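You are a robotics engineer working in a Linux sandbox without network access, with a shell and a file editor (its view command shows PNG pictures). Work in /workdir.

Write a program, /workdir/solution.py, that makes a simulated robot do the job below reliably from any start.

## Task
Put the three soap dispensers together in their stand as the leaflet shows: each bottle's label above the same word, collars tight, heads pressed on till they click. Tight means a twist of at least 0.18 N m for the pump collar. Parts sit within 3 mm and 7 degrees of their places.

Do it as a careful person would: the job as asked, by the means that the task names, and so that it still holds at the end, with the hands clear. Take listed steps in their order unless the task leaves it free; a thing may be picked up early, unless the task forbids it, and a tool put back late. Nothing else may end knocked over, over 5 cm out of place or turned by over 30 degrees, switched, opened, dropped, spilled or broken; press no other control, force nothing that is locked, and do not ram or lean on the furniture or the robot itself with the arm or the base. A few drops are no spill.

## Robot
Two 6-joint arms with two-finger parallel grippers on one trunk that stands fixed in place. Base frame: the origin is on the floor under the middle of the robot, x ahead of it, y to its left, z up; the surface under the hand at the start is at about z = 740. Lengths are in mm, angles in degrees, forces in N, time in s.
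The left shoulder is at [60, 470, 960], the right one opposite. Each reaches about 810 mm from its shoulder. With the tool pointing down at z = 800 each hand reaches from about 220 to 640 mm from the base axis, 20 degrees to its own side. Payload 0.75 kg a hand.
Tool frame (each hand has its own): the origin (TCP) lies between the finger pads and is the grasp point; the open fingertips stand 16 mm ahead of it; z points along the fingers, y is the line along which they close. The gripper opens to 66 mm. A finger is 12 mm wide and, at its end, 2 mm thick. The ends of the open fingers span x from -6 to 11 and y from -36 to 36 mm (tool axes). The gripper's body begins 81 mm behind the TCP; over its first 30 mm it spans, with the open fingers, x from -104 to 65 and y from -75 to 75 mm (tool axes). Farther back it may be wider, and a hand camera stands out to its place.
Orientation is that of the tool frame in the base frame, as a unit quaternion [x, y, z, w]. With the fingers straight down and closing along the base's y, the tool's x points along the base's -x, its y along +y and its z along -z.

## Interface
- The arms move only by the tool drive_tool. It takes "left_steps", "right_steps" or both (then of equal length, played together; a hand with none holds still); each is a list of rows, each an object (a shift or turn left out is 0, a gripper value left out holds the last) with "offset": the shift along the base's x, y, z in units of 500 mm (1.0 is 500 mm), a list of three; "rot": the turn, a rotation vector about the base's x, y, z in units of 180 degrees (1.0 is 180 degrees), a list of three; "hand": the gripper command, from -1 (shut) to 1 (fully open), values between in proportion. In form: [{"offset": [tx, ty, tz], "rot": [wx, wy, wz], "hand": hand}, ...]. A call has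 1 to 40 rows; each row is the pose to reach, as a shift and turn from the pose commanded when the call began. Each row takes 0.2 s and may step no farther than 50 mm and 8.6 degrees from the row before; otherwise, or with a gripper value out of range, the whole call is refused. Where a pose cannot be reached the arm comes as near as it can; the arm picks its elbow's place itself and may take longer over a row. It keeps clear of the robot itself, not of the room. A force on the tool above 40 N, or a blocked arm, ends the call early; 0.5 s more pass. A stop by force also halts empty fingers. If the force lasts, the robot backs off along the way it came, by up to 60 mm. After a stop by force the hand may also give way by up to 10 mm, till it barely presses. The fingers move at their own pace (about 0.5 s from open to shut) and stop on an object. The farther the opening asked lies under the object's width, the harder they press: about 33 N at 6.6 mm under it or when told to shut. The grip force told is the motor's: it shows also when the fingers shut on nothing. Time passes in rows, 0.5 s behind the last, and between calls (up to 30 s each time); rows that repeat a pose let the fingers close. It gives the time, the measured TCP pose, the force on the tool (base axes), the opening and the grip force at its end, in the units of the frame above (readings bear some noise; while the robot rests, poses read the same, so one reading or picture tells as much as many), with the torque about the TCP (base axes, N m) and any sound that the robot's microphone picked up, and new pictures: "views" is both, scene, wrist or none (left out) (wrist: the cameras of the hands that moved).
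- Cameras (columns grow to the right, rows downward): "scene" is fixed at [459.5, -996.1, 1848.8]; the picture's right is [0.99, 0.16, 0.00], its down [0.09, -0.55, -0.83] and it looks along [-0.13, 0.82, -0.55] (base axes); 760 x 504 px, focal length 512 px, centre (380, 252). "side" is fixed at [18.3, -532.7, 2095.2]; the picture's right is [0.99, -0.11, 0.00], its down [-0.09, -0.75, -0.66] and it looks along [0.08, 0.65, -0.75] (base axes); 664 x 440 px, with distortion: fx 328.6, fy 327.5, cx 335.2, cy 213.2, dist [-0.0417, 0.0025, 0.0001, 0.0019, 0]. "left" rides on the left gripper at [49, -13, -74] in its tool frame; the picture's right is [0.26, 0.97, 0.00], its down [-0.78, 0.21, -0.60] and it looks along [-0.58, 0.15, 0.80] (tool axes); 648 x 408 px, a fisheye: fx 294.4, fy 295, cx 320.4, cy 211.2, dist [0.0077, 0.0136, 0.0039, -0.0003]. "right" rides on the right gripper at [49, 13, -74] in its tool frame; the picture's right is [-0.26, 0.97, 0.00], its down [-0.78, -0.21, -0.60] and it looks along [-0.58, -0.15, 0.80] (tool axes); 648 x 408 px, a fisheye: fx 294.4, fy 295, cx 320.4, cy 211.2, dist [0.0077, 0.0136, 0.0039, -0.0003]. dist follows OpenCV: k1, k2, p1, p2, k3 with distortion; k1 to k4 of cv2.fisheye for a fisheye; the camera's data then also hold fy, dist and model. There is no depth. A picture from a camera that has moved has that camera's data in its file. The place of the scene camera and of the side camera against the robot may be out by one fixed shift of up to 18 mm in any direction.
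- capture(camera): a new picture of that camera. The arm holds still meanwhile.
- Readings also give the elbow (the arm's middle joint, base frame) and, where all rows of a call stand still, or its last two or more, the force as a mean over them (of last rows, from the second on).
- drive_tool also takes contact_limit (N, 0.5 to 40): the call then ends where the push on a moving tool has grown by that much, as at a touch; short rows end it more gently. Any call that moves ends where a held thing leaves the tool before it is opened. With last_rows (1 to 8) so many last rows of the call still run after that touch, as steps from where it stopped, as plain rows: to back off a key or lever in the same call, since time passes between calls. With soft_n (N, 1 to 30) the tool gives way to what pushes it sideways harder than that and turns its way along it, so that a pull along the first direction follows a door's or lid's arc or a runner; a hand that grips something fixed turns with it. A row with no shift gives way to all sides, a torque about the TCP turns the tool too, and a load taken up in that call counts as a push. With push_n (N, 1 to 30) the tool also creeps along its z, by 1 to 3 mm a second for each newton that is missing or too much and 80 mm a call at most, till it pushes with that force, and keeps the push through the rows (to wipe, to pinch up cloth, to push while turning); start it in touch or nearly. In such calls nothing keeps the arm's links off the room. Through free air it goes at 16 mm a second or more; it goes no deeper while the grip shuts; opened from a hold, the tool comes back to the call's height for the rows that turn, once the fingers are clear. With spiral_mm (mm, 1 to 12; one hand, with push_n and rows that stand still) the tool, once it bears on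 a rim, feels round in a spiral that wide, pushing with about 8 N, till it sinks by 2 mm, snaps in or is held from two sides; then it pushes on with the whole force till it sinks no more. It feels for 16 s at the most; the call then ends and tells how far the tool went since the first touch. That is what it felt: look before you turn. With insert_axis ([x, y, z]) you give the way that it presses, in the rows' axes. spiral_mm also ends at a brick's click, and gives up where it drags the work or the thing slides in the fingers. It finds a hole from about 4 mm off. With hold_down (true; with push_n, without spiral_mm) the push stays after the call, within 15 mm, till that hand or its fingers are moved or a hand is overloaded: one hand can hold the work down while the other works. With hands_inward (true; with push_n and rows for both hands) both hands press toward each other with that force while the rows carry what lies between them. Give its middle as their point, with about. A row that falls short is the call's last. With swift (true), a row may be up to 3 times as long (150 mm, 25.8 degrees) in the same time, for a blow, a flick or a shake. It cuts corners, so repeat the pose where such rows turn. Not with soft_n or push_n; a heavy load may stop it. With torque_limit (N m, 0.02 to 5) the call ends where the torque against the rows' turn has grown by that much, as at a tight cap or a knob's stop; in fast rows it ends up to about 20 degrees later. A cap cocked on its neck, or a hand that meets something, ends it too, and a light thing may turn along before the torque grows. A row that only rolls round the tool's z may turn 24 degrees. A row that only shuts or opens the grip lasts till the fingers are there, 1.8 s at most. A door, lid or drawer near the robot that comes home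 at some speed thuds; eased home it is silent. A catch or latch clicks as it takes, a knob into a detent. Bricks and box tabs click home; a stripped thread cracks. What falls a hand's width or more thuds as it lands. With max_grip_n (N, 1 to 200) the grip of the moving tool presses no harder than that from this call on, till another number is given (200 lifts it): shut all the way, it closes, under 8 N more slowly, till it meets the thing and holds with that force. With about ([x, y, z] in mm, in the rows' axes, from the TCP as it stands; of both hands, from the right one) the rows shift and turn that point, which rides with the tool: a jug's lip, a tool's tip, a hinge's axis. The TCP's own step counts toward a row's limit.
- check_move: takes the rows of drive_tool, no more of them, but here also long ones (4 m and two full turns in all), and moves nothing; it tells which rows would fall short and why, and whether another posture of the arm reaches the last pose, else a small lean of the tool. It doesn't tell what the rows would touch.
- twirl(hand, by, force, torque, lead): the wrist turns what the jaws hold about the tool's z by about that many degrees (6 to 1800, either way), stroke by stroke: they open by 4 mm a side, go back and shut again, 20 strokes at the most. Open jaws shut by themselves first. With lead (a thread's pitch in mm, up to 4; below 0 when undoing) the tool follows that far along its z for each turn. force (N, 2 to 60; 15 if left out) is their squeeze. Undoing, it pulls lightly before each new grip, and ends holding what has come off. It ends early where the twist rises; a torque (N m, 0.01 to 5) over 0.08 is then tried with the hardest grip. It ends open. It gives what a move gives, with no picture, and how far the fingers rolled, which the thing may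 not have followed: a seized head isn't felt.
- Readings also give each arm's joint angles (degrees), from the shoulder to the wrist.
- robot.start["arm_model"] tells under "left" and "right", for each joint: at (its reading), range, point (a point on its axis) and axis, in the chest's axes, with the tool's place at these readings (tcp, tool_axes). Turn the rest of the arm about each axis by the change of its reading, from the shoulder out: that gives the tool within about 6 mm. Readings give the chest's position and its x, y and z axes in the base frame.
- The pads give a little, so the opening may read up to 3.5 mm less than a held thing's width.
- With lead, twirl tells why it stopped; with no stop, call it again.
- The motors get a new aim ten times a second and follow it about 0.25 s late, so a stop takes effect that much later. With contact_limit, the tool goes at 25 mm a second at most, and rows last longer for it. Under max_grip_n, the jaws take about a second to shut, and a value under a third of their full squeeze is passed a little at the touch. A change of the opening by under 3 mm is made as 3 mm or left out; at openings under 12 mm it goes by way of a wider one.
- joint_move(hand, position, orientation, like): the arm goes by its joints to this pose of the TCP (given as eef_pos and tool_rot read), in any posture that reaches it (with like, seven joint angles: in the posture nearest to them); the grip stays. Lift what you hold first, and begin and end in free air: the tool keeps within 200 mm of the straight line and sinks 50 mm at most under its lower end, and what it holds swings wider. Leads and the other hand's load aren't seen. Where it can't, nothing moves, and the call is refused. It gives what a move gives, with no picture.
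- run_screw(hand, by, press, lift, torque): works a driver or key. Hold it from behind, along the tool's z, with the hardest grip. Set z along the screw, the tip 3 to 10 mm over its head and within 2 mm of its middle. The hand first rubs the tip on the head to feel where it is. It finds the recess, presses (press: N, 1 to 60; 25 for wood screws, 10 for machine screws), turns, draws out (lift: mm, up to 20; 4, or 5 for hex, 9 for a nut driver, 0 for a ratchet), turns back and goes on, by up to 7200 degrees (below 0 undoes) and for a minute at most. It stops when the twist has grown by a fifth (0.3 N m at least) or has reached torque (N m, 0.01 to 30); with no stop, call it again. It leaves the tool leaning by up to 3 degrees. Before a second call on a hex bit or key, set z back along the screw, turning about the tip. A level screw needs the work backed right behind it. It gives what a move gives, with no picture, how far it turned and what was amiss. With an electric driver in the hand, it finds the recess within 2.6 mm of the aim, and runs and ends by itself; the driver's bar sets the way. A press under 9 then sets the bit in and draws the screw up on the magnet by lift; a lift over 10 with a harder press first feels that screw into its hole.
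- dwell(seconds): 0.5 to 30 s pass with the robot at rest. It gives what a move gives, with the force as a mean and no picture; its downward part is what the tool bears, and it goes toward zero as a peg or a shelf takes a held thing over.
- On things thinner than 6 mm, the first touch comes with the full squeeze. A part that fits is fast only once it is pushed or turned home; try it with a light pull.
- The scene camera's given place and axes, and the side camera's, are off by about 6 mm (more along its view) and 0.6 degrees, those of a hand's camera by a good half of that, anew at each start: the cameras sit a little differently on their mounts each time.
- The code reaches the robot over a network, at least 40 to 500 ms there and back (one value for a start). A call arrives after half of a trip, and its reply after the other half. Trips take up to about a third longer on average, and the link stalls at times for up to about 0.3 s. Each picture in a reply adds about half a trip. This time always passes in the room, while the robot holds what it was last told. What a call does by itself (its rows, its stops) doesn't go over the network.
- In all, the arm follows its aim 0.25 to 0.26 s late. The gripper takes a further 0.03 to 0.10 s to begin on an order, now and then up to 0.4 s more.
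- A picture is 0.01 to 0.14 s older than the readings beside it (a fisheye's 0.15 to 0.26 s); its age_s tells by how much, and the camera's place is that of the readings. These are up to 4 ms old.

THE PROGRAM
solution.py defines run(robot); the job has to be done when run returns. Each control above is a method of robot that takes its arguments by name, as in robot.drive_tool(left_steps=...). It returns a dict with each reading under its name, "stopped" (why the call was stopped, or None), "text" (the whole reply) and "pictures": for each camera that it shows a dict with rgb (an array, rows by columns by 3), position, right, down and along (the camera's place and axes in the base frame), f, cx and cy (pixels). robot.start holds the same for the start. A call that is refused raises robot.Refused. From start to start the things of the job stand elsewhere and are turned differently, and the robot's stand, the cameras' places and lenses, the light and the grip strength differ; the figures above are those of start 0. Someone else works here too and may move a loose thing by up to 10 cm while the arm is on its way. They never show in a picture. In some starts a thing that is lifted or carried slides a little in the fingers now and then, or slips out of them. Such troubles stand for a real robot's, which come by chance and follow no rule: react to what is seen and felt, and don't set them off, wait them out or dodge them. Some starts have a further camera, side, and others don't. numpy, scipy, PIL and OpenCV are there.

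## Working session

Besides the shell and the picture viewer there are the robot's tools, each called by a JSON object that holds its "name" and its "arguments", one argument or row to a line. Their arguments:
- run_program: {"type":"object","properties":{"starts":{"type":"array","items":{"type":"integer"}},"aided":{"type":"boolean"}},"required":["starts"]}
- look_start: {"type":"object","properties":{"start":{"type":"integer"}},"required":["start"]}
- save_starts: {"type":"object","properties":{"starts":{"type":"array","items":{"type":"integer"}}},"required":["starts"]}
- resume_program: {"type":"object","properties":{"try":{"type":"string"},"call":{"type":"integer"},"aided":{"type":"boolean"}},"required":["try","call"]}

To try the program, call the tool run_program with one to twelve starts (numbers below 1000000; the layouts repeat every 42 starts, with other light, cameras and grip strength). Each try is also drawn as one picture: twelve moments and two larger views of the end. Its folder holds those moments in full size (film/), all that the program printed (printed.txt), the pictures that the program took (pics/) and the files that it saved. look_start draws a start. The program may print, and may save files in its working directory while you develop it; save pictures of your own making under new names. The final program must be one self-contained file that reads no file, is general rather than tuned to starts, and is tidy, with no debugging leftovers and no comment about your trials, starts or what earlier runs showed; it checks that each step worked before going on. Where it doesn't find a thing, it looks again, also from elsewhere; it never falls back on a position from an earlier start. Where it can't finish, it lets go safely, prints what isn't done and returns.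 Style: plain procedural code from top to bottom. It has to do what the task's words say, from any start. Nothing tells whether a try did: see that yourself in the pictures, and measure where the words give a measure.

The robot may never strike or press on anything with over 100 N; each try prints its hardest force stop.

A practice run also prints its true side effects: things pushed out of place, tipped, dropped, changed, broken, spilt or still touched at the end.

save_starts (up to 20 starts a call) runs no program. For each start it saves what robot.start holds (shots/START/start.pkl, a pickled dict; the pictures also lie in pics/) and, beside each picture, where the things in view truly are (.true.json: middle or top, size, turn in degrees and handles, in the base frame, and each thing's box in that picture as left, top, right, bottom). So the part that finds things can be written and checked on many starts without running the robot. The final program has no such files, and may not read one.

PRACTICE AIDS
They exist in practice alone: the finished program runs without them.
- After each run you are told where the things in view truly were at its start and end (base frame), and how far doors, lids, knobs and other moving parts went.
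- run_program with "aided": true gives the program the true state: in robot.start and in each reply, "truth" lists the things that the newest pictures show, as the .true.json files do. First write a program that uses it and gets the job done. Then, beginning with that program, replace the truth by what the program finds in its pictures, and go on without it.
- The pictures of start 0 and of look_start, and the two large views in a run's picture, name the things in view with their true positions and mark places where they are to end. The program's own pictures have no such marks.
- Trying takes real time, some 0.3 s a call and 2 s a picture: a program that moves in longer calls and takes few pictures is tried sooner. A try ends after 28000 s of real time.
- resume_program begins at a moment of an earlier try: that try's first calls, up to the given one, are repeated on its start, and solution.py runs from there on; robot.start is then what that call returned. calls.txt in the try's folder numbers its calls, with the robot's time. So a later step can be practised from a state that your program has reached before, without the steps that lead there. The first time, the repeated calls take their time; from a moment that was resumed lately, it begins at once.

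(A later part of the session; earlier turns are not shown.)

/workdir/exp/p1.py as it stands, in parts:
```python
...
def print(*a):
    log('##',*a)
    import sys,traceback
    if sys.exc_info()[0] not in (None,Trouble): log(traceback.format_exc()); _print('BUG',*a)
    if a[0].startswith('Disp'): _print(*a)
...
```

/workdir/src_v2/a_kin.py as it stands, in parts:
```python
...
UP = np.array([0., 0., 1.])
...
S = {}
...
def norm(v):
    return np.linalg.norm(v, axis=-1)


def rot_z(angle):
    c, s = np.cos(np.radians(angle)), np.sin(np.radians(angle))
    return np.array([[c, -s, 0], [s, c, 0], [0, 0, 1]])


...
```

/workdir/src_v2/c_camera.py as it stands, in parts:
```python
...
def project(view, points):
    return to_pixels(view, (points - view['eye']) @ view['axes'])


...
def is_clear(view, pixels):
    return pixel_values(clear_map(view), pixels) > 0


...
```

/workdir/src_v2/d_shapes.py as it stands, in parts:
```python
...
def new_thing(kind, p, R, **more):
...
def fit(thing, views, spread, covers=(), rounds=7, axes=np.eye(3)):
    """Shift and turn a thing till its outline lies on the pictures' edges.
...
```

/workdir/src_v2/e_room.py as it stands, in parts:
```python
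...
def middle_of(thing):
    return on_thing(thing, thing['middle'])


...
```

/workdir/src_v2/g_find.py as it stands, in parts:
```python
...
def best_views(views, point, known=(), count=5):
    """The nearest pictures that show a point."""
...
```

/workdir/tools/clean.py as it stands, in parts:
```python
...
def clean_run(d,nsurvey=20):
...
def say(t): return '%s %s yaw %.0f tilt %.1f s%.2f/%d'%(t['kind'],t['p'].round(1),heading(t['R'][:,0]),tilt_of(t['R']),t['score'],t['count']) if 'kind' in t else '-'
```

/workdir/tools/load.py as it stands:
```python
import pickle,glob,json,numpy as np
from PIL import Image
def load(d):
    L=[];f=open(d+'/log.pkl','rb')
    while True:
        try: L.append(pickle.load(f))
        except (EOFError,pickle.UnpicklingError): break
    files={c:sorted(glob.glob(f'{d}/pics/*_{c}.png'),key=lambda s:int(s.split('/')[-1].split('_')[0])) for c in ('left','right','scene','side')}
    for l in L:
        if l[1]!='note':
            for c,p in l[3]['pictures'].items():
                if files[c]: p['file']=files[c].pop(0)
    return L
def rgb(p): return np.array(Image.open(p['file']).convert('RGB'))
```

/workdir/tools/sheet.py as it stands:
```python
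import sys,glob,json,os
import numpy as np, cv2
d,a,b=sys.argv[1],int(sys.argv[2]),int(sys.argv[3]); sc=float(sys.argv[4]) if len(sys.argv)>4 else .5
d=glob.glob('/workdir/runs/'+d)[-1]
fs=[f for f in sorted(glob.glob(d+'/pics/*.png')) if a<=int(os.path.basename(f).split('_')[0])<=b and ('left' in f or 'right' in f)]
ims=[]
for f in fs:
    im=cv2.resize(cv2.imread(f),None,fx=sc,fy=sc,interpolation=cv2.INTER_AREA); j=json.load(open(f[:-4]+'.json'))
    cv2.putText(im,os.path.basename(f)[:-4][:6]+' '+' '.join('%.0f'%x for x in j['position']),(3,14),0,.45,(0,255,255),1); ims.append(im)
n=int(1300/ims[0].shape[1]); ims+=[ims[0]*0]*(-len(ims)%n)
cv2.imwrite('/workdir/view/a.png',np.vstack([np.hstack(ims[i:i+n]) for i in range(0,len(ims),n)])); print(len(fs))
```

View /workdir/view/b.png

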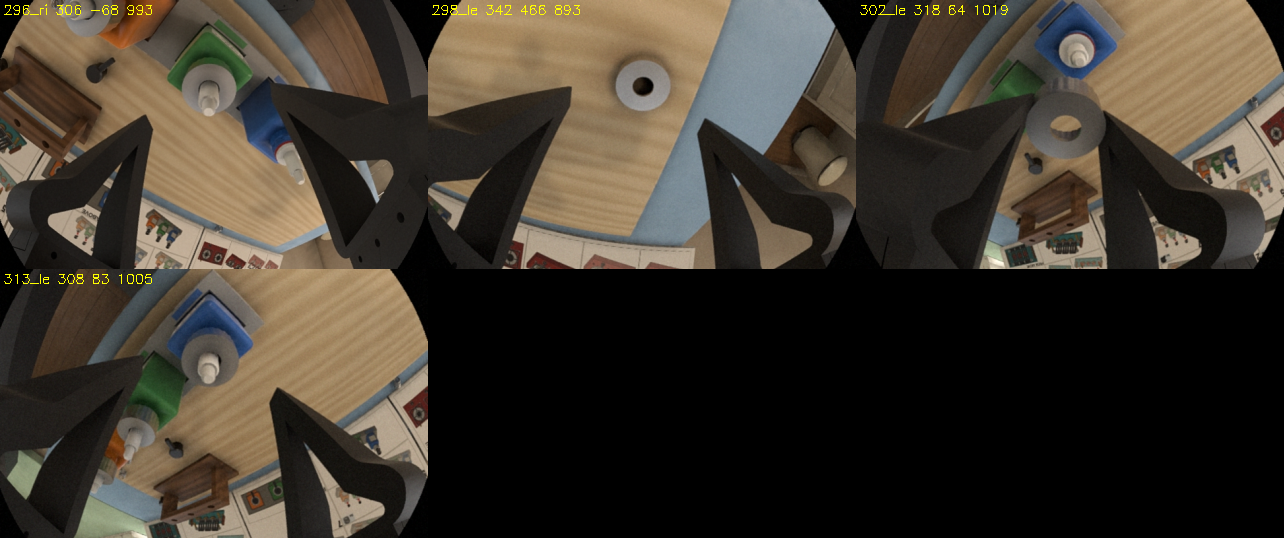

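View /workdir/view/a.png

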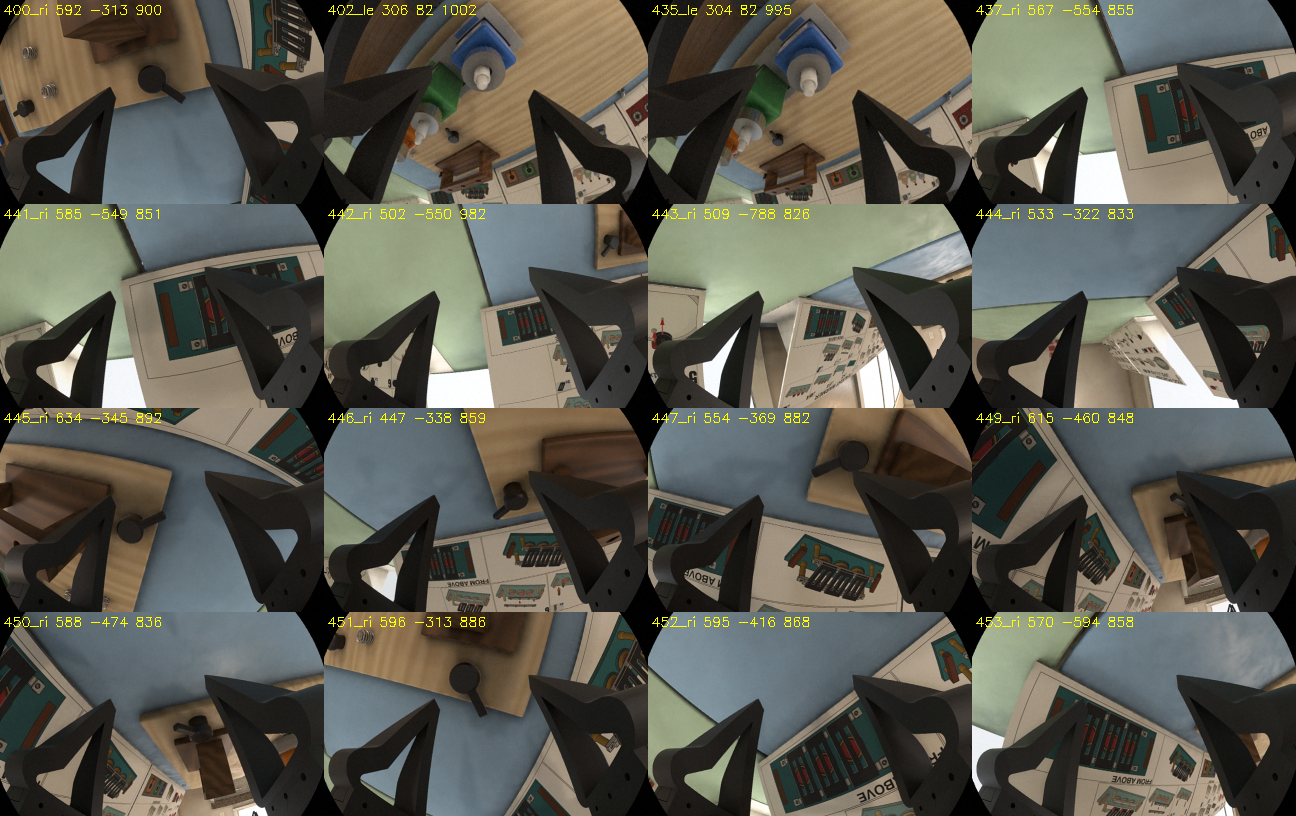

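```bash
cd /workdir; python tools/sheet.py 031_start1468 220 264 0.5; grep -n "def covers_of" -A14 solution.py; grep -n "def over_stand" -A12 solution.py; grep -n "def travel" -A45 solution.py
```

```text
17
712:def covers_of(part):
713-    """What may hide a part. They count as a little lower for a pump, whose thin flange lies right on its seat."""
714-    return [dict(thing, p=thing['p'] - 5 * UP * (part['kind'] == 'pump')) for thing in S['things'] if thing is not part]
715-
716-
717-def inside_board(points):
718-    """How far points lie inside the board's edges, seen from above."""
719-    return (SHAPES['board']['blocks'][0][1] - abs(in_thing(S['board'], points)))[..., :2].min(-1)
720-
721-
722-def ground_under(points, margin=0):
723-    return S['board']['p'][2] - BOARD_THICKNESS * (inside_board(points) < -margin)
724-
725-
726-def over_stand(points):
726:def over_stand(points):
727-    """How high the stand is under each point: at its top, at the floor of a pocket, or not at all."""
728-    height = np.zeros(np.shape(points)[:-1])
729-    for stand in of_kind('stand'):
730-        x, y = abs(in_thing(stand, points).T[:2])
731-        height += (x < 37) * (y < 132) * np.where((x < 30) & (abs((y + PITCH / 2) % PITCH - PITCH / 2) < 30), 12, 34)
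732-    return height
733-
734-
735-def over_ground(points):
736-    """Heights over the board or the table, with a slope for the step between them."""
737-    return points[:, 2] - S['board']['p'][2] - np.clip(2 * inside_board(points) + 2, -BOARD_THICKNESS, 0)
738-
850:def travel(hand, goal, **options):
851-    if goal is None:
852-        raise Trouble('the %s arm does not reach there' % hand)
853-    park(OTHER[hand])
854-    cross(hand, goal, **options)
855-
856-
857-# ---------------------------------------------------------------- choosing how to hold a thing and where to put it
858-
859-# Width between the pads, height of the pads' contact on the thing, the fingertips' lead over that contact, squeeze.
860-GRIPS = {'bottle': (49.8, 76, 9, 200), 'seal': (24.2, 7.7, 3.2, 14), 'pump': (11.8, 12, 6, 200),
861-         'collar': (34.2, 11.5, 6.5, 200), 'spring': (16.8, 10.5, 5, 12), 'head': (26, 16, 6, 200),
862-         'rack': (36, 71, 9, 200)}
863-GRIP_YAWS = {'bottle': (0, 90, 180, -90), 'rack': (90, -90),
864-             'head': [side + yaw for yaw in (0, 20, -20, 38, -38, 50, -50) for side in (0, 180)]}
865-# A head that lies on its side is taken from the spout's tip to the back of its cap.
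866-LENGTHWISE_YAWS = (90, -90, 78, -78, 102, -102)
867-LENGTHWISE = {'contact': np.array([11.7, 0, 16]), 'width': 49.4, 'gap': 63, 'rough': False}
868-SPINS = range(-180, 180, 15)
869-TILTS = (0, 12, -12, 24, -24, 35, -35, 45, -45, 55)
870-STEEP_TILTS = (-55, 68, -68, 80, -80, 90, -90, 105, -105, 120, -120, 135, -135, 150, -150, 180)
871-# Let go at this lean, a thing still rights itself.
872-RIGHTING = {'bottle': 10, 'seal': 38, 'collar': 34, 'spring': 24, 'head': 20}
873-
874-
875-def contact_on_tool(thing):
876-    return np.array([2.5, 0, 16 - GRIPS[thing['kind']][2]])
877-
878-
879-def tilt_of(R):
880-    return np.degrees(np.arccos(np.clip(R[2, 2], -1, 1)))
881-
882-
883-def is_tilted(thing):
884-    return bool(tilt_of(thing['R']) > 8)
885-
886-
887-def is_askew(thing):
888-    """Whether it is not taken standing, by a planned grip."""
889-    return is_tilted(thing) or thing['rough']
890-
891-
892-def nearer_hand(point):
893-    return min(HANDS, key=lambda hand: norm(point - shoulder(hand)))
894-
895-
```

View /workdir/view/a.png

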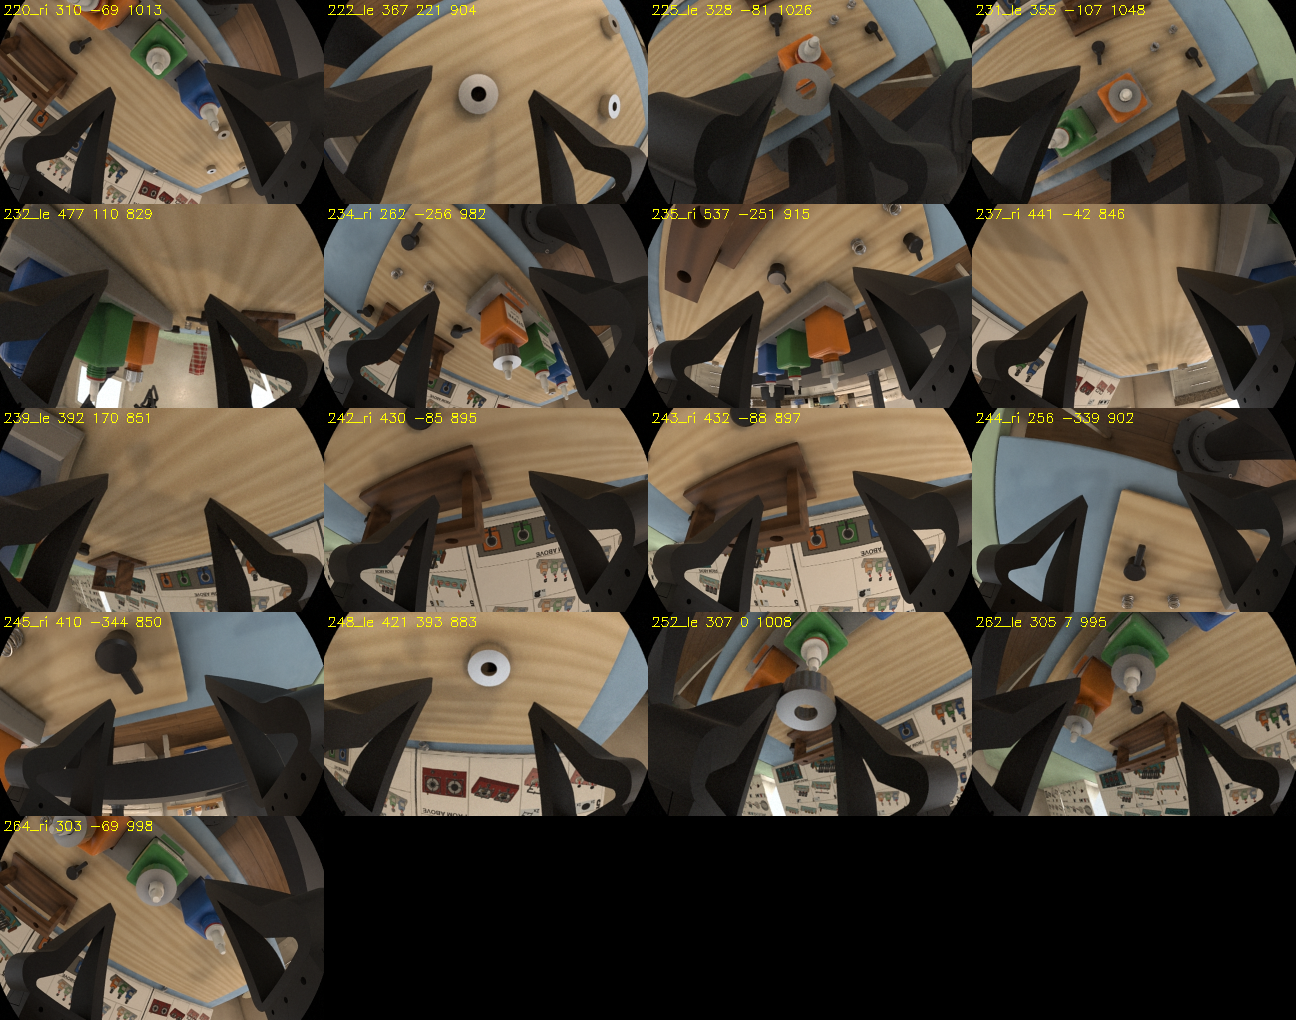

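```bash
cd /workdir; nproc; cat tools/clean.py; cat tools/build.sh; ls exp tools; ls runs | awk -F_ '{print $1}' | uniq -c | tr '\n' ' '; ls runs/027*/ runs/028*/ | head -60; cat src/b_motion.py | sed -n 1,209p
```

```text
2
exec(open('/workdir/tools/h.py').read())
def clean_run(d,nsurvey=20):
    d=glob.glob('/workdir/runs/'+d)[-1]; st=pickle.load(open('/workdir/shots/%s/start.pkl'%d.split('start')[1],'rb'))
    reset(); S.update(wood={},things=[],surveys=1,empty=[],stacks=[[],[],[]],unseated=[],lost=[]); take(st); V=[]
    for f in sorted(glob.glob(d+'/pics/*.json')):
        n,h=os.path.basename(f)[:-5].split('_')[:2]
        if h not in HANDS: continue
        j=json.load(open(f)); axes=Rotation.from_matrix(np.array([j['right'],j['down'],j['along']]).T).as_matrix(); R=axes@S['mount'][h][1].T
        S['q'][h]=inverse(h,np.array(j['position'])-R@S['mount'][h][0],R); j['rgb']=np.array(Image.open(f[:-4]+'png').convert('RGB')); keep_view(h,j); S['view'][h]['n']=int(n); V.append(S['view'][h])
    V.sort(key=lambda v:v['n']); Vs=V[:22]; f=d+'/cal.pkl'
    if os.path.exists(f): S.update(pickle.load(open(f,'rb')))
    else:
        m=matched_rays(Vs); print('cal',calibrate(Vs,m)); learn_wood(Vs); find_board(Vs); find_leaflets(Vs,m); pickle.dump({k:S[k] for k in ('offset','shift','lean','wood','board','table','leaflets')},open(f,'wb'))
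    for v in V: aim_view(v)
    return V
def say(t): return '%s %s yaw %.0f tilt %.1f s%.2f/%d'%(t['kind'],t['p'].round(1),heading(t['R'][:,0]),tilt_of(t['R']),t['score'],t['count']) if 'kind' in t else '-'
#!/bin/bash
# usage: build.sh expfile
cd /workdir; cat src/*.py tools/devlog.py exp/dev.py "$@" > solution.py; python -m py_compile solution.py && wc -l solution.py
exp:
common.py
d1.py
dev.py
e1.py
e2.py
e3.py
e4.py
e5.py
e6.py
e7.py
p1.py
r1.py
s1.py
t1.py

tools:
an1.py
an2.py
anch.py
anom.py
base0.py
build.sh
cal008.pkl
cal1.py
cal2.py
cal3.py
calls.py
cam0.py
clean.py
devlog.py
dims.py
fitk.py
h.py
kin.py
kin0.py
load.py
mkscenes.py
mock.py
mock0.py
mont.py
rows.py
servo.py
sfm.py
sheet.py
slk.py
slkfit.py
sub.py
t1.py
t10.py
t11.py
t12.py
t13.py
t14.py
t15.py
t2.py
t3.py
t4.py
t5.py
t6.py
t7.py
t8.py
t9.py
tab.py
tab2.py
tips.py
      1 002       1 005       1 006       3 007      12 008      10 009       4 010       6 011       6 012       8 013      12 014      12 015       6 016      12 017       1 018       1 019      12 020      12 021      12 022      12 023      12 024      12 025      12 026       3 028      12 029      12 030      12 031 runs/028_start1401/:
calls.txt
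dev.txt
film
film.png
log.pkl
pics
printed.txt
solution.py

runs/028_start1443/:
calls.txt
dev.txt
film
film.png
log.pkl
pics
printed.txt
solution.py

runs/028_start1485/:
calls.txt
dev.txt
film
film.png
log.pkl
pics
printed.txt
solution.py


# ---------------------------------------------------------------- moving the arms

# Degrees that each joint gives under one N m.
GIVE = np.array([.18, .18, .16, .55, .55, .55])
TIP = np.array([3., 0., 16.])


def take(reply):
    """Keep a reply's readings and hand pictures."""
    S['reply'] = reply
    S['snaps'] += 'snap' in reply.get('text', '').partition('heard')[2]
    for hand in HANDS:
        R = Rotation.from_quat(reply[hand + '_tool_rot']).as_matrix()
        q = inverse(hand, np.array(reply[hand + '_eef_pos']), R)
        if q is not None:
            S['q'][hand] = q
        if hand in reply.get('pictures', {}):
            keep_view(hand, reply['pictures'][hand])
    return reply


def pose(hand):
    return forward(hand, S['q'][hand] + S['offset'][hand])


def place_of(hand, point=TIP):
    p, R = pose(hand)
    return p + R @ point


def opening(hand):
    return S['reply'][hand + '_opening']


def joints_for(hand, p, R, point=TIP, margin=0.):
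    """Joint readings that bring a point of the tool to p, or None where the arm can't."""
    q = inverse(hand, p - R @ point, R)
    if q is None:
        return None
    q = q - S['offset'][hand]
    return q if np.all((q > JOINT_LOW + margin) & (q < JOINT_HIGH - margin)) else None


def sag_and_friction(hand, q):
    """How far each joint's command has to lead it to bear the arm's weight, and how much more to move it."""
    arm, tool = (np.degrees(jacobian(hand, q, point)[2]) / 500 for point in links(hand, q)[1:3])
    sag = arm * [0, 1.15, .69, 0, 0, 0] + (tool - arm) * [0, 0, .22, 1.36, .53, 0]
    return sag, np.array([.12, max(.3, .95 * abs(arm[1]) - .1), .38, .1, .14, .15])


def guess_aim(hand):
    """Where the command lies isn't told. At first, and after a move that was cut short, it is taken from the readings."""
    S['aim'][hand] = S['q'][hand] + sag_and_friction(hand, S['q'][hand])[0]
    S['trims'][hand] = 0


def trim_aim(hand, goal):
    """What the tool missed a goal by in free air tells how its command differs from the one reckoned."""
    (p, R), (goal_p, goal_R), (aim_p, aim_R) = (forward(hand, q) for q in (S['q'][hand], goal, S['aim'][hand]))
    S['trims'][hand] = count = min(S['trims'][hand] + 1, 8)
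    aim = inverse(hand, aim_p + (p - goal_p) / count, aim_R @ rot(rotvec(goal_R.T @ R) / count))
    S['aim'][hand] = S['aim'][hand] if aim is None else aim


def play(aims, gaps, **options):
    """Send commanded postures as rows, with an opening for each row (None holds it)."""
    for hand, postures in aims.items():
        p0, R0 = forward(hand, S['aim'][hand])
        options[hand + '_steps'] = rows = []
        for q, gap in zip(postures, gaps):
            p, R = forward(hand, q)
            rows.append({'offset': ((p - p0) / 500).tolist(), 'rot': (rotvec(R @ R0.T) / 180).tolist()})
            if gap is not None:
                rows[-1]['hand'] = float(np.clip(gap / 33 - 1, -1, 1))
    try:
        reply = take(S['robot'].drive_tool(**options))
    except S['robot'].Refused as why:
        for hand in aims:
            guess_aim(hand)
        raise Trouble('a move was refused: %s' % why)
    reply['whole'] = not reply['stopped'] and 'out of reach' not in reply['text']
    for hand, postures in aims.items():
        S['aim'][hand] = postures[-1]
        if not reply['whole']:
            guess_aim(hand)
    return reply


def unhindered(reply):
    if reply['stopped']:
        raise Trouble('a move ended early: %s' % reply['stopped'])


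def drive(paths, gap=None, late=False, **options):
    """Play joint paths, leading each joint by its sag and friction. Late: the fingers move only at the end."""
    count = max(len(path) for path in paths.values())
    aims = {}
    for hand, path in paths.items():
        last, aims[hand] = S['q'][hand], []
        sag = sag_and_friction(hand, last)[0]
        strain = S['aim'][hand] - last - sag
        for q in list(path) + [path[-1]] * (count - len(path)):
            sag, friction = sag_and_friction(hand, q)
            step = q - last
            most = np.minimum(12 * abs(step), 1.2) * (abs(step) > 1e-3)
            strain = strain + np.clip(friction * np.sign(step) - strain, -most, most)
            aims[hand].append(q + sag + strain)
            last = q
    return play(aims, [None if late else gap] * (count - 1) + [gap], **options)


def paced(hand, joints_at, speed):
    """Rows along a way (share 0 to 1) that start and end gently and keep within a row's limits."""
    for count in range(1, 39):
        share = np.arange(count + 1) / count
        share = share - .75 * np.sin(2 * np.pi * share) / (2 * np.pi)
        path = [joints_at(s) for s in share]
        if any(q is None for q in path):
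            return None
        frames = [forward(hand, q) for q in path]
        if all(norm(a[0] - b[0]) < speed and norm(rotvec(a[1] @ b[1].T)) < 6.5 for a, b in zip(frames, frames[1:])):
            return path[1:]
    return []


def swing_path(hand, goal, speed):
    """By the joints, but with the fingertips never under the lower end."""
    start = S['q'][hand]
    heights = [forward(hand, q)[0][2] for q in (start, goal)]

    def joints_at(share):
        q = start + share * (goal - start)
        p, R = forward(hand, q)
        level = inverse(hand, p + UP * max(0, np.interp(share, [0, 1], heights) - p[2]), R)
        return q if level is None else level
    return paced(hand, joints_at, speed)


def swing(goals, speed=34, **options):
    paths = {hand: swing_path(hand, q, speed) for hand, q in goals.items()}
    if not all(paths.values()):
        swing({hand: (S['q'][hand] + q) / 2 for hand, q in goals.items()}, speed)
        return swing(goals, speed, **options)
    return drive({hand: path + path[-1:] for hand, path in paths.items()}, **options)


def line_path(hand, p, R, point, speed):
    p0, R0 = place_of(hand, point), pose(hand)[1]
    turn = rotvec(R @ R0.T)
    return paced(hand, lambda s: joints_for(hand, p0 + s * (p - p0), rot(s * turn) @ R0, point, -6), speed)


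def slide(hand, p, R, point=TIP, speed=25, **options):
    """A point of the tool goes straight to p."""
    path = line_path(hand, p, R, point, speed)
    if not path:
        raise Trouble('the %s arm has no straight way there' % hand)
    return drive({hand: path + path[-1:]}, **options)


def settle(hand, p, R, point=TIP, across=.7, along=1.5, tries=5):
    """Small corrections. The shoulder sticks and jumps, so the other joints make them where they can."""
    for _ in range(tries):
        here, now = place_of(hand, point), pose(hand)[1]
        miss, turn = p - here, rotvec(R @ now.T)
        if norm(miss[:2]) < across and abs(miss[2]) < along and norm(turn) < 1.8:
            return True
        weight = np.array([2 / across, 2 / across, 2 / along, 1, 1, 1])
        J = jacobian(hand, S['q'][hand] + S['offset'][hand], here) * weight[:, None]
        wanted, best = np.r_[miss, turn] * weight, None
        for held, cost in (([], 4.), ([1], 1.), ([1, 2], 0.)):
            free = J.copy()
            free[:, held] = 0
            step = np.linalg.solve(free.T @ free + .05 * np.eye(6), free.T @ wanted)
            cost += norm(free @ step - wanted) ** 2
            if best is None or cost < best[0]:
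                best = cost, step
        drive({hand: [S['q'][hand] + np.clip(best[1], -1.5, 1.5)] * 2})
    return norm((p - place_of(hand, point))[:2]) < across


def hold_still(hand, gap=None, firm=1., **options):
    """Take the strain out of the arm, but for a share of what friction holds; then open or shut the fingers."""
    sag, friction = sag_and_friction(hand, S['q'][hand])
    start, rest = S['aim'][hand], S['q'][hand] + sag
    eased = rest + np.clip(start - rest, -firm * friction, firm * friction)
    strain = abs(eased - start).max()
    postures = [*np.linspace(start, eased, 2 + int(strain / 2))[1:]] + [eased] * (1 + (strain > .3))
    return play({hand: postures}, [None] * (len(postures) - 1) + [gap], **options)


def bear_down(hand, force, point, depth=0., **options):
    """Press a point of the tool straight down: each joint is led by as much as it gives under that force."""
    here, R = place_of(hand, point), pose(hand)[1]
    q = joints_for(hand, here - depth * UP, R, point, -20)
    torque = -force * np.degrees(jacobian(hand, q + S['offset'][hand], here)[2]) / 1000
    sag, friction = sag_and_friction(hand, q)
    goal = q + sag + GIVE * torque + friction * np.clip(torque, -1, 1)
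    postures = np.linspace(S['aim'][hand], goal, 2 + int(force / 6))[1:]
    return play({hand: [*postures, goal]}, [None] * (len(postures) + 1), **options)


def roll(hand, angle, step=22, **options):
    """Turn the last joint alone, clockwise as the tool looks."""
    start, count = S['aim'][hand], int(abs(angle) / step) + 1
    postures = np.linspace(start, start + [0, 0, 0, 0, 0, SIDE[hand] * angle], count + 1)[1:]
    return play({hand: postures}, [None] * count, **options)ls: cannot access 'runs/027*/': No such file or directory
```

{"name": "save_starts", "arguments": {
  "starts": [1468,1447,1451,1460,1469,1453,1434,1440,1442,1448,1428,1429,1430,1432,1437,1444]
}}

```text
shots/1468: start.pkl, pics/000_scene.true.json, pics/000_right.true.json, pics/000_left.true.json, pics/000_side.true.json
shots/1447: start.pkl, pics/000_scene.true.json, pics/000_right.true.json, pics/000_left.true.json, pics/000_side.true.json
shots/1451: start.pkl, pics/000_scene.true.json, pics/000_right.true.json, pics/000_left.true.json, pics/000_side.true.json
shots/1460: start.pkl, pics/000_scene.true.json, pics/000_right.true.json, pics/000_left.true.json, pics/000_side.true.json
shots/1469: start.pkl, pics/000_scene.true.json, pics/000_right.true.json, pics/000_left.true.json, pics/000_side.true.json
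shots/1453: start.pkl, pics/000_scene.true.json, pics/000_right.true.json, pics/000_left.true.json, pics/000_side.true.json
shots/1434: start.pkl, pics/000_scene.true.json, pics/000_right.true.json, pics/000_left.true.json, pics/000_side.true.json
shots/1440: start.pkl, pics/000_scene.true.json, pics/000_right.true.json, pics/000_left.true.json, pics/000_side.true.json
shots/1442: start.pkl, pics/000_scene.true.json, pics/000_right.true.json, pics/000_left.true.json, pics/000_side.true.json
shots/1448: start.pkl, pics/000_scene.true.json, pics/000_right.true.json, pics/000_left.true.json, pics/000_side.true.json
shots/1428: start.pkl, pics/000_scene.true.json, pics/000_right.true.json, pics/000_left.true.json, pics/000_side.true.json
shots/1429: start.pkl, pics/000_scene.true.json, pics/000_right.true.json, pics/000_left.true.json, pics/000_side.true.json
shots/1430: start.pkl, pics/000_scene.true.json, pics/000_right.true.json, pics/000_left.true.json, pics/000_side.true.json
shots/1432: start.pkl, pics/000_scene.true.json, pics/000_right.true.json, pics/000_left.true.json, pics/000_side.true.json
shots/1437: start.pkl, pics/000_scene.true.json, pics/000_right.true.json, pics/000_left.true.json, pics/000_side.true.json
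shots/1444: start.pkl, pics/000_scene.true.json, pics/000_right.true.json, pics/000_left.true.json, pics/000_side.true.json
```

```bash
cd /workdir; cat tools/h.py | head -30; cat tools/devlog.py; cat exp/dev.py | head -60; cat exp/p1.py; grep -n "^def fit(" -A48 solution.py
```

```text
import sys,pickle,json,time,os,glob
os.environ['OPENBLAS_NUM_THREADS']='1'
for _f in sorted(glob.glob('/workdir/src/*.py')): exec(compile(open(_f).read(),_f,'exec'))
exec(open('/workdir/tools/load.py').read())
np.set_printoptions(precision=2,suppress=True,linewidth=200)
def reset():
    S.clear(); S.update({k:{} for k in ('q','aim','mount','view')},snaps=0,held=dict.fromkeys(HANDS),failed=[])
    for k,n in (('offset',6),('slack',6),('shift',3),('lean',3)): S[k]={h:np.zeros(n) for h in HANDS}
def replay(d,upto=10**9,frm=0):
    reset(); V=[]; L=load(d)
    for l in L:
        if l[1]=='note' or l[0]>upto: continue
        o=l[3]
        if 'left_eef_pos' not in o: continue
        for c,p in o['pictures'].items():
            if c in HANDS: p['rgb']=rgb(p)
        take(o)
        for h in HANDS:
            if h in o['pictures']: v=S['view'][h]; v['n']=l[0]; v['file']=o['pictures'][h]['file']; V.append(v)
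    return L,V
def truths(L):
    T={}
    for l in L:
        if l[1]!='note':
            for t in l[3].get('truth') or []: T.setdefault((t['name'],tuple(t['centre'])),t)
    return list(T.values())
def show(ims,cols,name='a',sc=1.,r=True):
    ims=[cv2.resize(np.ascontiguousarray(i[::-1,::-1] if r else i),None,fx=sc,fy=sc,interpolation=cv2.INTER_CUBIC) if sc!=1 else (i[::-1,::-1] if r else i) for i in ims]
    ims=[np.dstack([i]*3) if i.ndim==2 else i for i in ims]
    h=max(i.shape[0] for i in ims);w=max(i.shape[1] for i in ims);M=np.zeros((h*-(-len(ims)//cols),w*cols,3),np.uint8)
import pickle as _pk, time as _tm
np.set_printoptions(precision=2,suppress=True,linewidth=200)
class Logged:
    def __init__(s,robot):
        s.r=robot; s.Refused=robot.Refused; s.start=robot.start; s.f=open('log.pkl','wb'); s.n=0; s.truth=robot.start.get('truth'); s.put('start',{},robot.start); s.last=robot.start
    def put(s,name,kw,o):
        d={k:v for k,v in o.items() if k not in('pictures',)}
        d['pictures']={c:{k:v for k,v in p.items() if k!='rgb'} for c,p in o.get('pictures',{}).items()}
        _pk.dump((s.n,name,kw,d,_tm.time(),_tm.process_time()),s.f); s.f.flush()
    def note(s,tag,data):
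        _pk.dump((s.n,'note',tag,data,_tm.time(),_tm.process_time()),s.f); s.f.flush()
    def __getattr__(s,name):
        def f(**kw):
            o=getattr(s.r,name)(**kw); s.n+=1; s.put(name,kw,o)
            if 'truth' in o: s.truth=o['truth']
            s.last=o
            return o
        return f
KIND={'seal':'seal','collar':'collar','spring':'spring','head':'head','soap':'pump','bottle':'bottle','stand':'stand','board':'rack'}
def log(*a):
    with open('dev.txt','a') as f: f.write(' '.join(map(str,['%d %.0fs'%(S['robot'].n,S['reply']['clock']),*a]))+'\n')
def extra(o): return [l[:150] for l in o['text'].splitlines() if not l.startswith(('left_','right_','clock','chest','left joints','right joints','stops so far','head pan'))]
def bare(t): return {k:v for k,v in t.items() if k not in('views','on','shape','pieces','skin')}
def truth_of(t):
    c=[u for u in S['robot'].truth or [] if 'leaflet' not in u['name'] and [v for n,v in KIND.items() if n in u['name']][:1]==[t['kind']]]
    if not c: return None
    u=min(c,key=lambda u:norm(u['centre']-middle_of(t))); return 'T',[int(x) for x in u['centre'][:2]],u['yaw'],u['tilt'] or 0,u['foot_top_z']
def say(t): return '%s%s %s yaw %.0f tilt %.0f'%(t['kind'],t.get('colour','')[:1],t['p'].round(1),heading(t['R'][:,0]),tilt_of(t['R'])) if 'kind' in t else '-'
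def scene(tag): S['robot'].note(tag,dict({k:S[k] for k in ('offset','shift','lean','mount','board','leaflets','table','wood')},things=[bare(t) for t in S['things']]))
def traced(name,after=None,before=None):
    f=globals()[name]
    def g(*a,**k):
        if before: before(*a,**k)
        r=f(*a,**k)
        if after: after(r,*a,**k)
        return r
    globals()[name]=g
traced('find_pose',lambda r,kinds,spot,views,known,names,tilts:(log('pose',spot[:2],kinds,len(tilts),say(r),'merit %.2f score %.2f'%(r['merit'],r.get('score',0))),S['robot'].note('pose',(kinds,spot,names,tilts,bare(r),[bare(t) for t in known]))))
traced('look_round',lambda r,p,*a,**k:log('looked',p,[(v['hand'],int(norm(v['eye']-p))) for v in r]))
traced('play',lambda r,aims,gaps,**k:extra(r) and log('  !',extra(r)))
traced('search',lambda r,v:(log('searched',len(S['things']),'cpu %.0f'%_tm.process_time()),scene('scene')))
traced('find_leaflets',lambda r,*a:(scene('cal'),log('room cpu %.0f'%_tm.process_time())))
def dv(t): return '%s %s s%.2f'%(say(t),truth_of(t),t.get('score',0))
def pl(p): return 'inf' if p['cost']==np.inf else '%s cost %.0f grip %.0f/%.0f'%(p['hand'],p['cost'],heading(-p['grip'][:,0]),tilt_of(-p['grip'])*np.sign(-p['grip'][2,0]+1e-9))
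_fit=fit
def fit(t,views,spread,*a,**k):
    import sys
    r=_fit(t,views,spread,*a,**k); who=sys._getframe(1).f_code.co_name
    if who in('<genexpr>','fit_anew') and len(a)<2: who=sys._getframe(2).f_code.co_name
    if who in('pick','look_at_load','look_at_seat','inspect','set_down','tighten','pull','locate_stand','look_at_collar','aim_spout','find_on_seats','check_stack'):
        log('   ',who,t['kind'],'d',(r['p']-t['p']).round(1),rotvec(r['R']@t['R'].T).round(1),'s%.2f/%d'%(r['score'],r['count']),truth_of(r) or '')
        S['robot'].note('fit',(who,bare(t),bare(r),[v['hand'] for v in views],spread))
    return r
traced('fit_part',before=lambda t,k,p:log('FIT',dv(t),'pocket',k,pl(p),'cpu %.0f'%_tm.process_time()))
traced('relay',before=lambda t,p:log('RELAY',dv(t),pl(p),'to',p['p'].round(),'lean %.0f'%tilt_of(p['R']),'cpu %.0f'%_tm.process_time()))
traced('pull',before=lambda w:log('PULL',dv(w[0]),'to',say(w[-1])))
traced('plan_pull',lambda r,w:log('   ',pl(r),r['contact'],r['count']))
traced('haul',lambda r,h,p,R,f:log('    haul',(place_of(h,STAND_CONTACT)-p).round(1),rotvec(pose(h)[1]@R.T).round(1),f.round(),opening(h),'F',np.round(r.get(h+'_ft_force',0))))
traced('tighten',before=lambda s:log('TIGHTEN',dv(s[3])))
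traced('turn_collar',lambda r,h,c,a,s,**k:log('    turn %.0f'%c['turned'],'twist %.2f'%twist_felt(h),opening(h),(place_of(h,np.array([0,0,16.]))-c['p']).round(1),'STOP' if r else ''))
traced('carry_to',lambda r,h,p,R,level=0.,speed=10,within=0.:log('    carry %.0f'%p[2],(place_of(h,on_thing(S['held'][h]['hold'],level*UP))-p-level*R[:,2]).round(1)))
traced('is_gripping',lambda r,h,w:log('    grip',opening(h),r))
traced('put_back',before=lambda h:log('PUT BACK',h))
traced('look_again',before=lambda:log('LOOK AGAIN',S['lost']))
traced('bear_down',lambda r,h,f,*a,**k:log('    press',f,place_of(h)[2].round(1)))
traced('look_for_label',lambda r,b:log('    label',b['colour'],b['label'].round(2)))
_print=print
def print(*a):
    log('##',*a)
    import sys,traceback
    if sys.exc_info()[0] not in (None,Trouble): log(traceback.format_exc()); _print('BUG',*a)
    if a[0].startswith('Disp'): _print(*a)
MOST_TROUBLES=9
_run=run
def run(robot):
    try: _run(Logged(robot))
    finally: scene('end')
    if S['robot'].truth: final_report()
def final_report():
    st=of_kind('stand')
    if st and any(S['stacks']):
        for k in (-1,1): look_round(on_thing(st[0],[0,45*k,110]),1,130)
        for h in HANDS: park(h)
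_trim=trim_aim
def trim_aim(h,goal):
    (p,R),(g,G)=forward(h,S['q'][h]),forward(h,goal); S['robot'].note('trim',(h,p-g,rotvec(G.T@R),S['trims'][h],goal))
    if norm(p-g)>6: log('   trim',h,(p-g).round(1),S['trims'][h])
    _trim(h,goal)
_nm0=next_move
def next_move():
    if S['reply']['clock']>2500 and not any(t is not None for t in S['held'].values()): log('CAP'); S['troubles']=99; return
    _nm0()
traced('aim_spout',before=lambda s:log('AIM %.1f'%spout_error(s[-1])))
traced('fit_anew',lambda r,t,*a:t['kind']=='head' and log('    anew yaw %.0f -> %.0f s%.2f'%(heading(t['R'][:,0]),heading(r['R'][:,0]),r['score'])))
_hoist=hoist
def hoist(h,a):
    global play
    p0=place_of(h); _p=play
    def play(*b,**k):
        r=_p(*b,**k); log('    hoist',(place_of(h)-p0).round(1),(S['aim'][h]-S['q'][h]).round(1),'F',np.round(r.get(h+'_ft_force',0))); return r
    try: _hoist(h,a)
    finally: play=_p
641:def fit(thing, views, spread, covers=(), rounds=7, axes=np.eye(3)):
642-    """Shift and turn a thing till its outline lies on the pictures' edges.
643-
644-    The spread (mm and degrees, along and about the axes) is how far it may be off.
645-    Returns a copy with the mean strength of those edges as its score."""
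646-    thing, spread = dict(thing), np.array(spread, float)
647-    random, cover, moved = np.random.default_rng(0), np.diag(spread ** 2), np.zeros(6)
648-    for step in range(rounds + 1):
649-        if step in (0, 2, 4):
650-            edges = [(view, *seen_outline(thing, view, covers)) for view in views]
651-            edges = [(view, in_thing(thing, points), doubled) for view, points, _, doubled in edges if len(points) > 5]
652-        if not edges:
653-            return dict(thing, score=0., count=0)
654-        tries = random.multivariate_normal(np.zeros(6), cover, 1 if step == rounds else 240 if step else 700)
655-        tries[0] = 0
656-        total, count = 0, 0
657-        pivot = on_thing(thing, thing['pivot'])
658-        for view, local, doubled in edges:
659-            points = on_thing(thing, local)
660-            pixels = project(view, points)
661-            changes = [np.broadcast_to(axis, points.shape) for axis in axes.T]
662-            changes += [np.radians(np.cross(axis, points - pivot)) for axis in axes.T]
663-            effect = np.array([project(view, points + change) - pixels for change in changes])
664-            shifts = (tries @ effect.reshape(6, -1)).reshape(len(tries), -1, 2)
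665-            blur = np.clip(.3 * shifts.std(0).mean(), .7, 3.5)
666-            total = total + edge_strength(view, pixels + shifts, doubled, blur).sum(1)
667-            count += len(points)
668-        if step == rounds:
669-            # The faces of a collar that lies on its side mirror the wood, which weakens their edges.
670-            mirrors = thing['kind'] == 'collar' and abs(thing['R'][2, 2]) < .5
671-            return dict(thing, score=float(total[0] / count) + .13 * mirrors, count=count)
672-        merit = total / count - .004 * (((moved + tries) / (spread + 1e-6)) ** 2).sum(1)
673-        best = tries[np.argsort(-merit)[:14]]
674-        change = best[:4].mean(0) if step else best[0]
675-        cover = .8 * (best - change).T @ (best - change) / len(best) + .1 * cover
676-        moved += change
677-        turn = rot(axes @ change[3:])
678-        thing['R'], thing['p'] = turn @ thing['R'], pivot + axes @ change[:3] + turn @ (thing['p'] - pivot)
679-
680-
681-# ---------------------------------------------------------------- keeping clear of the room
682-
683-FINGER_POINTS = np.vstack([np.linspace(low, high, count, endpoint=False).reshape(-1, 3)
684-                           for low, high, count in zip(FINGER, FINGER[1:], (7, 2, 1, 2))])
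685-# The fingers' rail, the box on one side of it and the camera on the other.
686-PALM_POINTS = np.vstack([box_points((-28, 20), (-75, 75), (-100, -76), step=31),
687-                         box_points((0, 50), (-25, 25), (-35, 0), step=36) @ rot_y(25).T + [-105, 0, -92],
688-                         box_points((42, 67), (-24, 24), (-92, -69), step=30)])
689-ARM_RADIUS = 42
```

```bash
cd /workdir; cat > tools/seat.py <<'E'
import re
exec(open('/workdir/tools/clean.py').read())
def test(d,xy,yaw,colour):
    V=clean_run(d); z=S['board']['p'][2]+12
    b=dict(new_thing('bottle',np.r_[xy,z],rot_z(yaw)),colour=colour)
    late=[v for v in V if v['n']>230]
    b=fit(b,best_views(late,middle_of(b),count=6),[5,5,2,0,0,1]); print(d,say(b))
    seal=new_thing('seal',b['p']+100.6*UP,np.eye(3)); pump=new_thing('pump',seal['p']+9*UP,np.eye(3))
    collar=new_thing('collar',pump['p']-5.6*UP,np.eye(3)); down=dict(collar,p=pump['p']-11.6*UP)
    spring=new_thing('spring',pump['p']+18*UP,np.eye(3))
    for v in V:
        if v['n']<170 or v['n']>520: continue
        m=middle_of(collar)
        if norm(v['eye']-m)<290 and is_clear(v,project(v,m)):
            c=fit(collar,[v],[2,2,1.5,0,0,0],[b,seal,pump]); s=fit(spring,[v],[2,2,1.5,0,0,0],[b,seal,pump,down])
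            print('  %d%s %3d  collar %.2f/%d  spring %.2f/%d'%(v['n'],v['hand'][0],norm(v['eye']-m),c['score'],c['count'],s['score'],s['count']))
    if '1468' in d:
        W=[v for v in V if v['n'] in (232,234,235)]; near=best_views(W,middle_of(collar))
        print('look round',[v['n'] for v in near],say(fit(collar,near,[2,2,1.5,0,0,0],[b,seal,pump])))
        for k,(dx,dy) in enumerate(((-5,90),(-10,180))):
            sh=np.array([dx,dy,0.]); mv=lambda t:dict(t,p=t['p']+sh); near=best_views(W,middle_of(mv(collar)))
            print('bare',[v['n'] for v in near],say(fit(mv(collar),near,[2,2,1.5,0,0,0],[mv(b),mv(seal),mv(pump),b])))
if sys.argv[1]=='a': test('031_start1468',[352,-132],-87,'orange')
if sys.argv[1]=='b': test('031_start1440',[320,-52],-92,'green'); test('031_start1451',[335,41],-92,'blue')
E
(timeout 100 python tools/seat.py a > /tmp/a.txt 2>&1 &  timeout 100 python tools/seat.py b > /tmp/b.txt 2>&1; wait); cat /tmp/a.txt /tmp/b.txt
```

```text
cal 0.6190988567585743
031_start1468 bottle [ 348.3 -131.   763.4] yaw -87 tilt 0.0 s0.33/698
  171l 243  collar 0.25/67  spring 0.17/36
  186r 277  collar 0.30/106  spring 0.26/58
  192r 184  collar 0.49/134  spring 0.53/114
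  200r 143  collar 0.39/144  spring 0.44/114
  225l 151  collar 0.30/122  spring 0.42/113
  231l 165  collar 0.69/83  spring 0.39/109
  232l 267  collar 0.63/108  spring 0.34/67
  234r 185  collar 0.73/127  spring 0.22/113
  235r 225  collar 0.62/122  spring 0.51/102
  252l 180  collar 0.36/102  spring 0.23/113
  262l 177  collar 0.60/96  spring 0.17/95
  264r 142  collar 0.63/84  spring 0.38/74
  296r 137  collar 0.63/77  spring 0.44/55
  313l 245  collar 0.59/53  spring 0.31/26
  315r 207  collar 0.64/124  spring 0.39/112
  321r 261  collar 0.78/101  spring 0.29/89
  343r 211  collar 0.67/124  spring 0.37/112
  344r 249  collar 0.57/101  spring 0.26/91
  354l 263  collar 0.61/76  spring 0.46/29
  371r 209  collar 0.66/123  spring 0.39/112
  372r 254  collar 0.60/58  spring 0.34/33
  381r 261  collar 0.64/105  spring 0.41/75
  382l 274  collar 0.61/94  spring 0.34/82
  455r 208  collar 0.66/122  spring 0.41/113
  461r 260  collar 0.78/103  spring 0.30/88
  487r 212  collar 0.68/123  spring 0.38/113
  488r 248  collar 0.58/101  spring 0.27/92
  498l 263  collar 0.62/66  spring 0.60/7
look round [234, 235, 232] collar [ 349.4 -130.   867.2] yaw 0 tilt 0.0 s0.55/367
bare [232, 234, 235] collar [340.4 -39.5 868.3] yaw 0 tilt 0.0 s0.27/336
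bare [234, 235] collar [334.8  49.2 862.6] yaw 0 tilt 0.0 s0.33/145
cal 0.6103533455053163
031_start1440 bottle [317.6 -53.8 764.3] yaw -92 tilt 0.0 s0.41/974
  175l 100  collar 0.28/137  spring 0.36/96
  181l 136  collar 0.28/138  spring 0.31/107
  196l 186  collar 0.43/94  spring 0.38/52
  215r 183  collar 0.39/139  spring 0.26/101
  224r 130  collar 0.35/135  spring 0.30/106
  246l 134  collar 0.35/132  spring 0.24/107
  255l 117  collar 0.56/43  spring 0.31/46
  258r 171  collar 0.62/50  spring 0.33/46
  292l 141  collar 0.37/134  spring 0.33/111
  300l 134  collar 0.59/140  spring 0.28/112
  302r 127  collar 0.64/138  spring 0.31/109
  331r 120  collar 0.65/133  spring 0.29/113
  336l 179  collar 0.26/102  spring 0.20/101
  345l 185  collar 0.58/94  spring 0.28/63
  346l 182  collar 0.52/74  spring 0.30/46
  377l 176  collar 0.55/72  spring 0.35/30
  392l 135  collar 0.61/139  spring 0.34/99
  401l 149  collar 0.59/141  spring 0.40/112
  402l 181  collar 0.55/142  spring 0.44/97
  404r 165  collar 0.64/140  spring 0.28/112
  413l 179  collar 0.13/61  spring 0.15/68
  424l 194  collar 0.54/96  spring 0.34/68
  431r 175  collar 0.67/126  spring 0.60/96
  440r 226  collar 0.69/88  spring 0.63/91
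  450l 187  collar 0.60/129  spring 0.39/107
  462l 238  collar 0.58/114  spring 0.36/99
  469r 140  collar 0.68/126  spring 0.55/109
  480r 158  collar 0.52/143  spring 0.26/108
  481r 184  collar 0.57/140  spring 0.36/113
  482r 177  collar 0.54/138  spring 0.31/105
cal 0.5876473063973064
031_start1451 bottle [334.8  41.3 762.1] yaw -92 tilt 0.0 s0.44/923
  170l 109  collar 0.35/127  spring 0.49/115
  175l 136  collar 0.42/137  spring 0.33/113
  182r 189  collar 0.46/144  spring 0.48/114
  194r 147  collar 0.33/133  spring 0.24/112
  199r 224  collar 0.28/70  spring 0.17/61
  210r 195  collar 0.40/91  spring 0.26/79
  230l 253  collar 0.27/112  spring 0.37/66
  233l 253  collar 0.26/112  spring 0.24/65
  238l 148  collar 0.42/140  spring 0.49/114
  244l 139  collar 0.62/133  spring 0.37/111
  245l 135  collar 0.62/132  spring 0.38/112
  277l 128  collar 0.61/133  spring 0.33/112
  328r 181  collar 0.37/96  spring 0.40/71
  337r 187  collar 0.69/96  spring 0.18/86
  338r 184  collar 0.70/97  spring 0.20/107
  375r 179  collar 0.71/93  spring 0.33/99
  408l 143  collar 0.70/126  spring 0.36/109
  415l 151  collar 0.60/140  spring 0.50/111
  422r 147  collar 0.61/140  spring 0.36/110
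  431r 167  collar 0.48/135  spring 0.23/107
  444r 240  collar 0.59/116  spring 0.46/87
  449r 176  collar 0.57/134  spring 0.46/112
```

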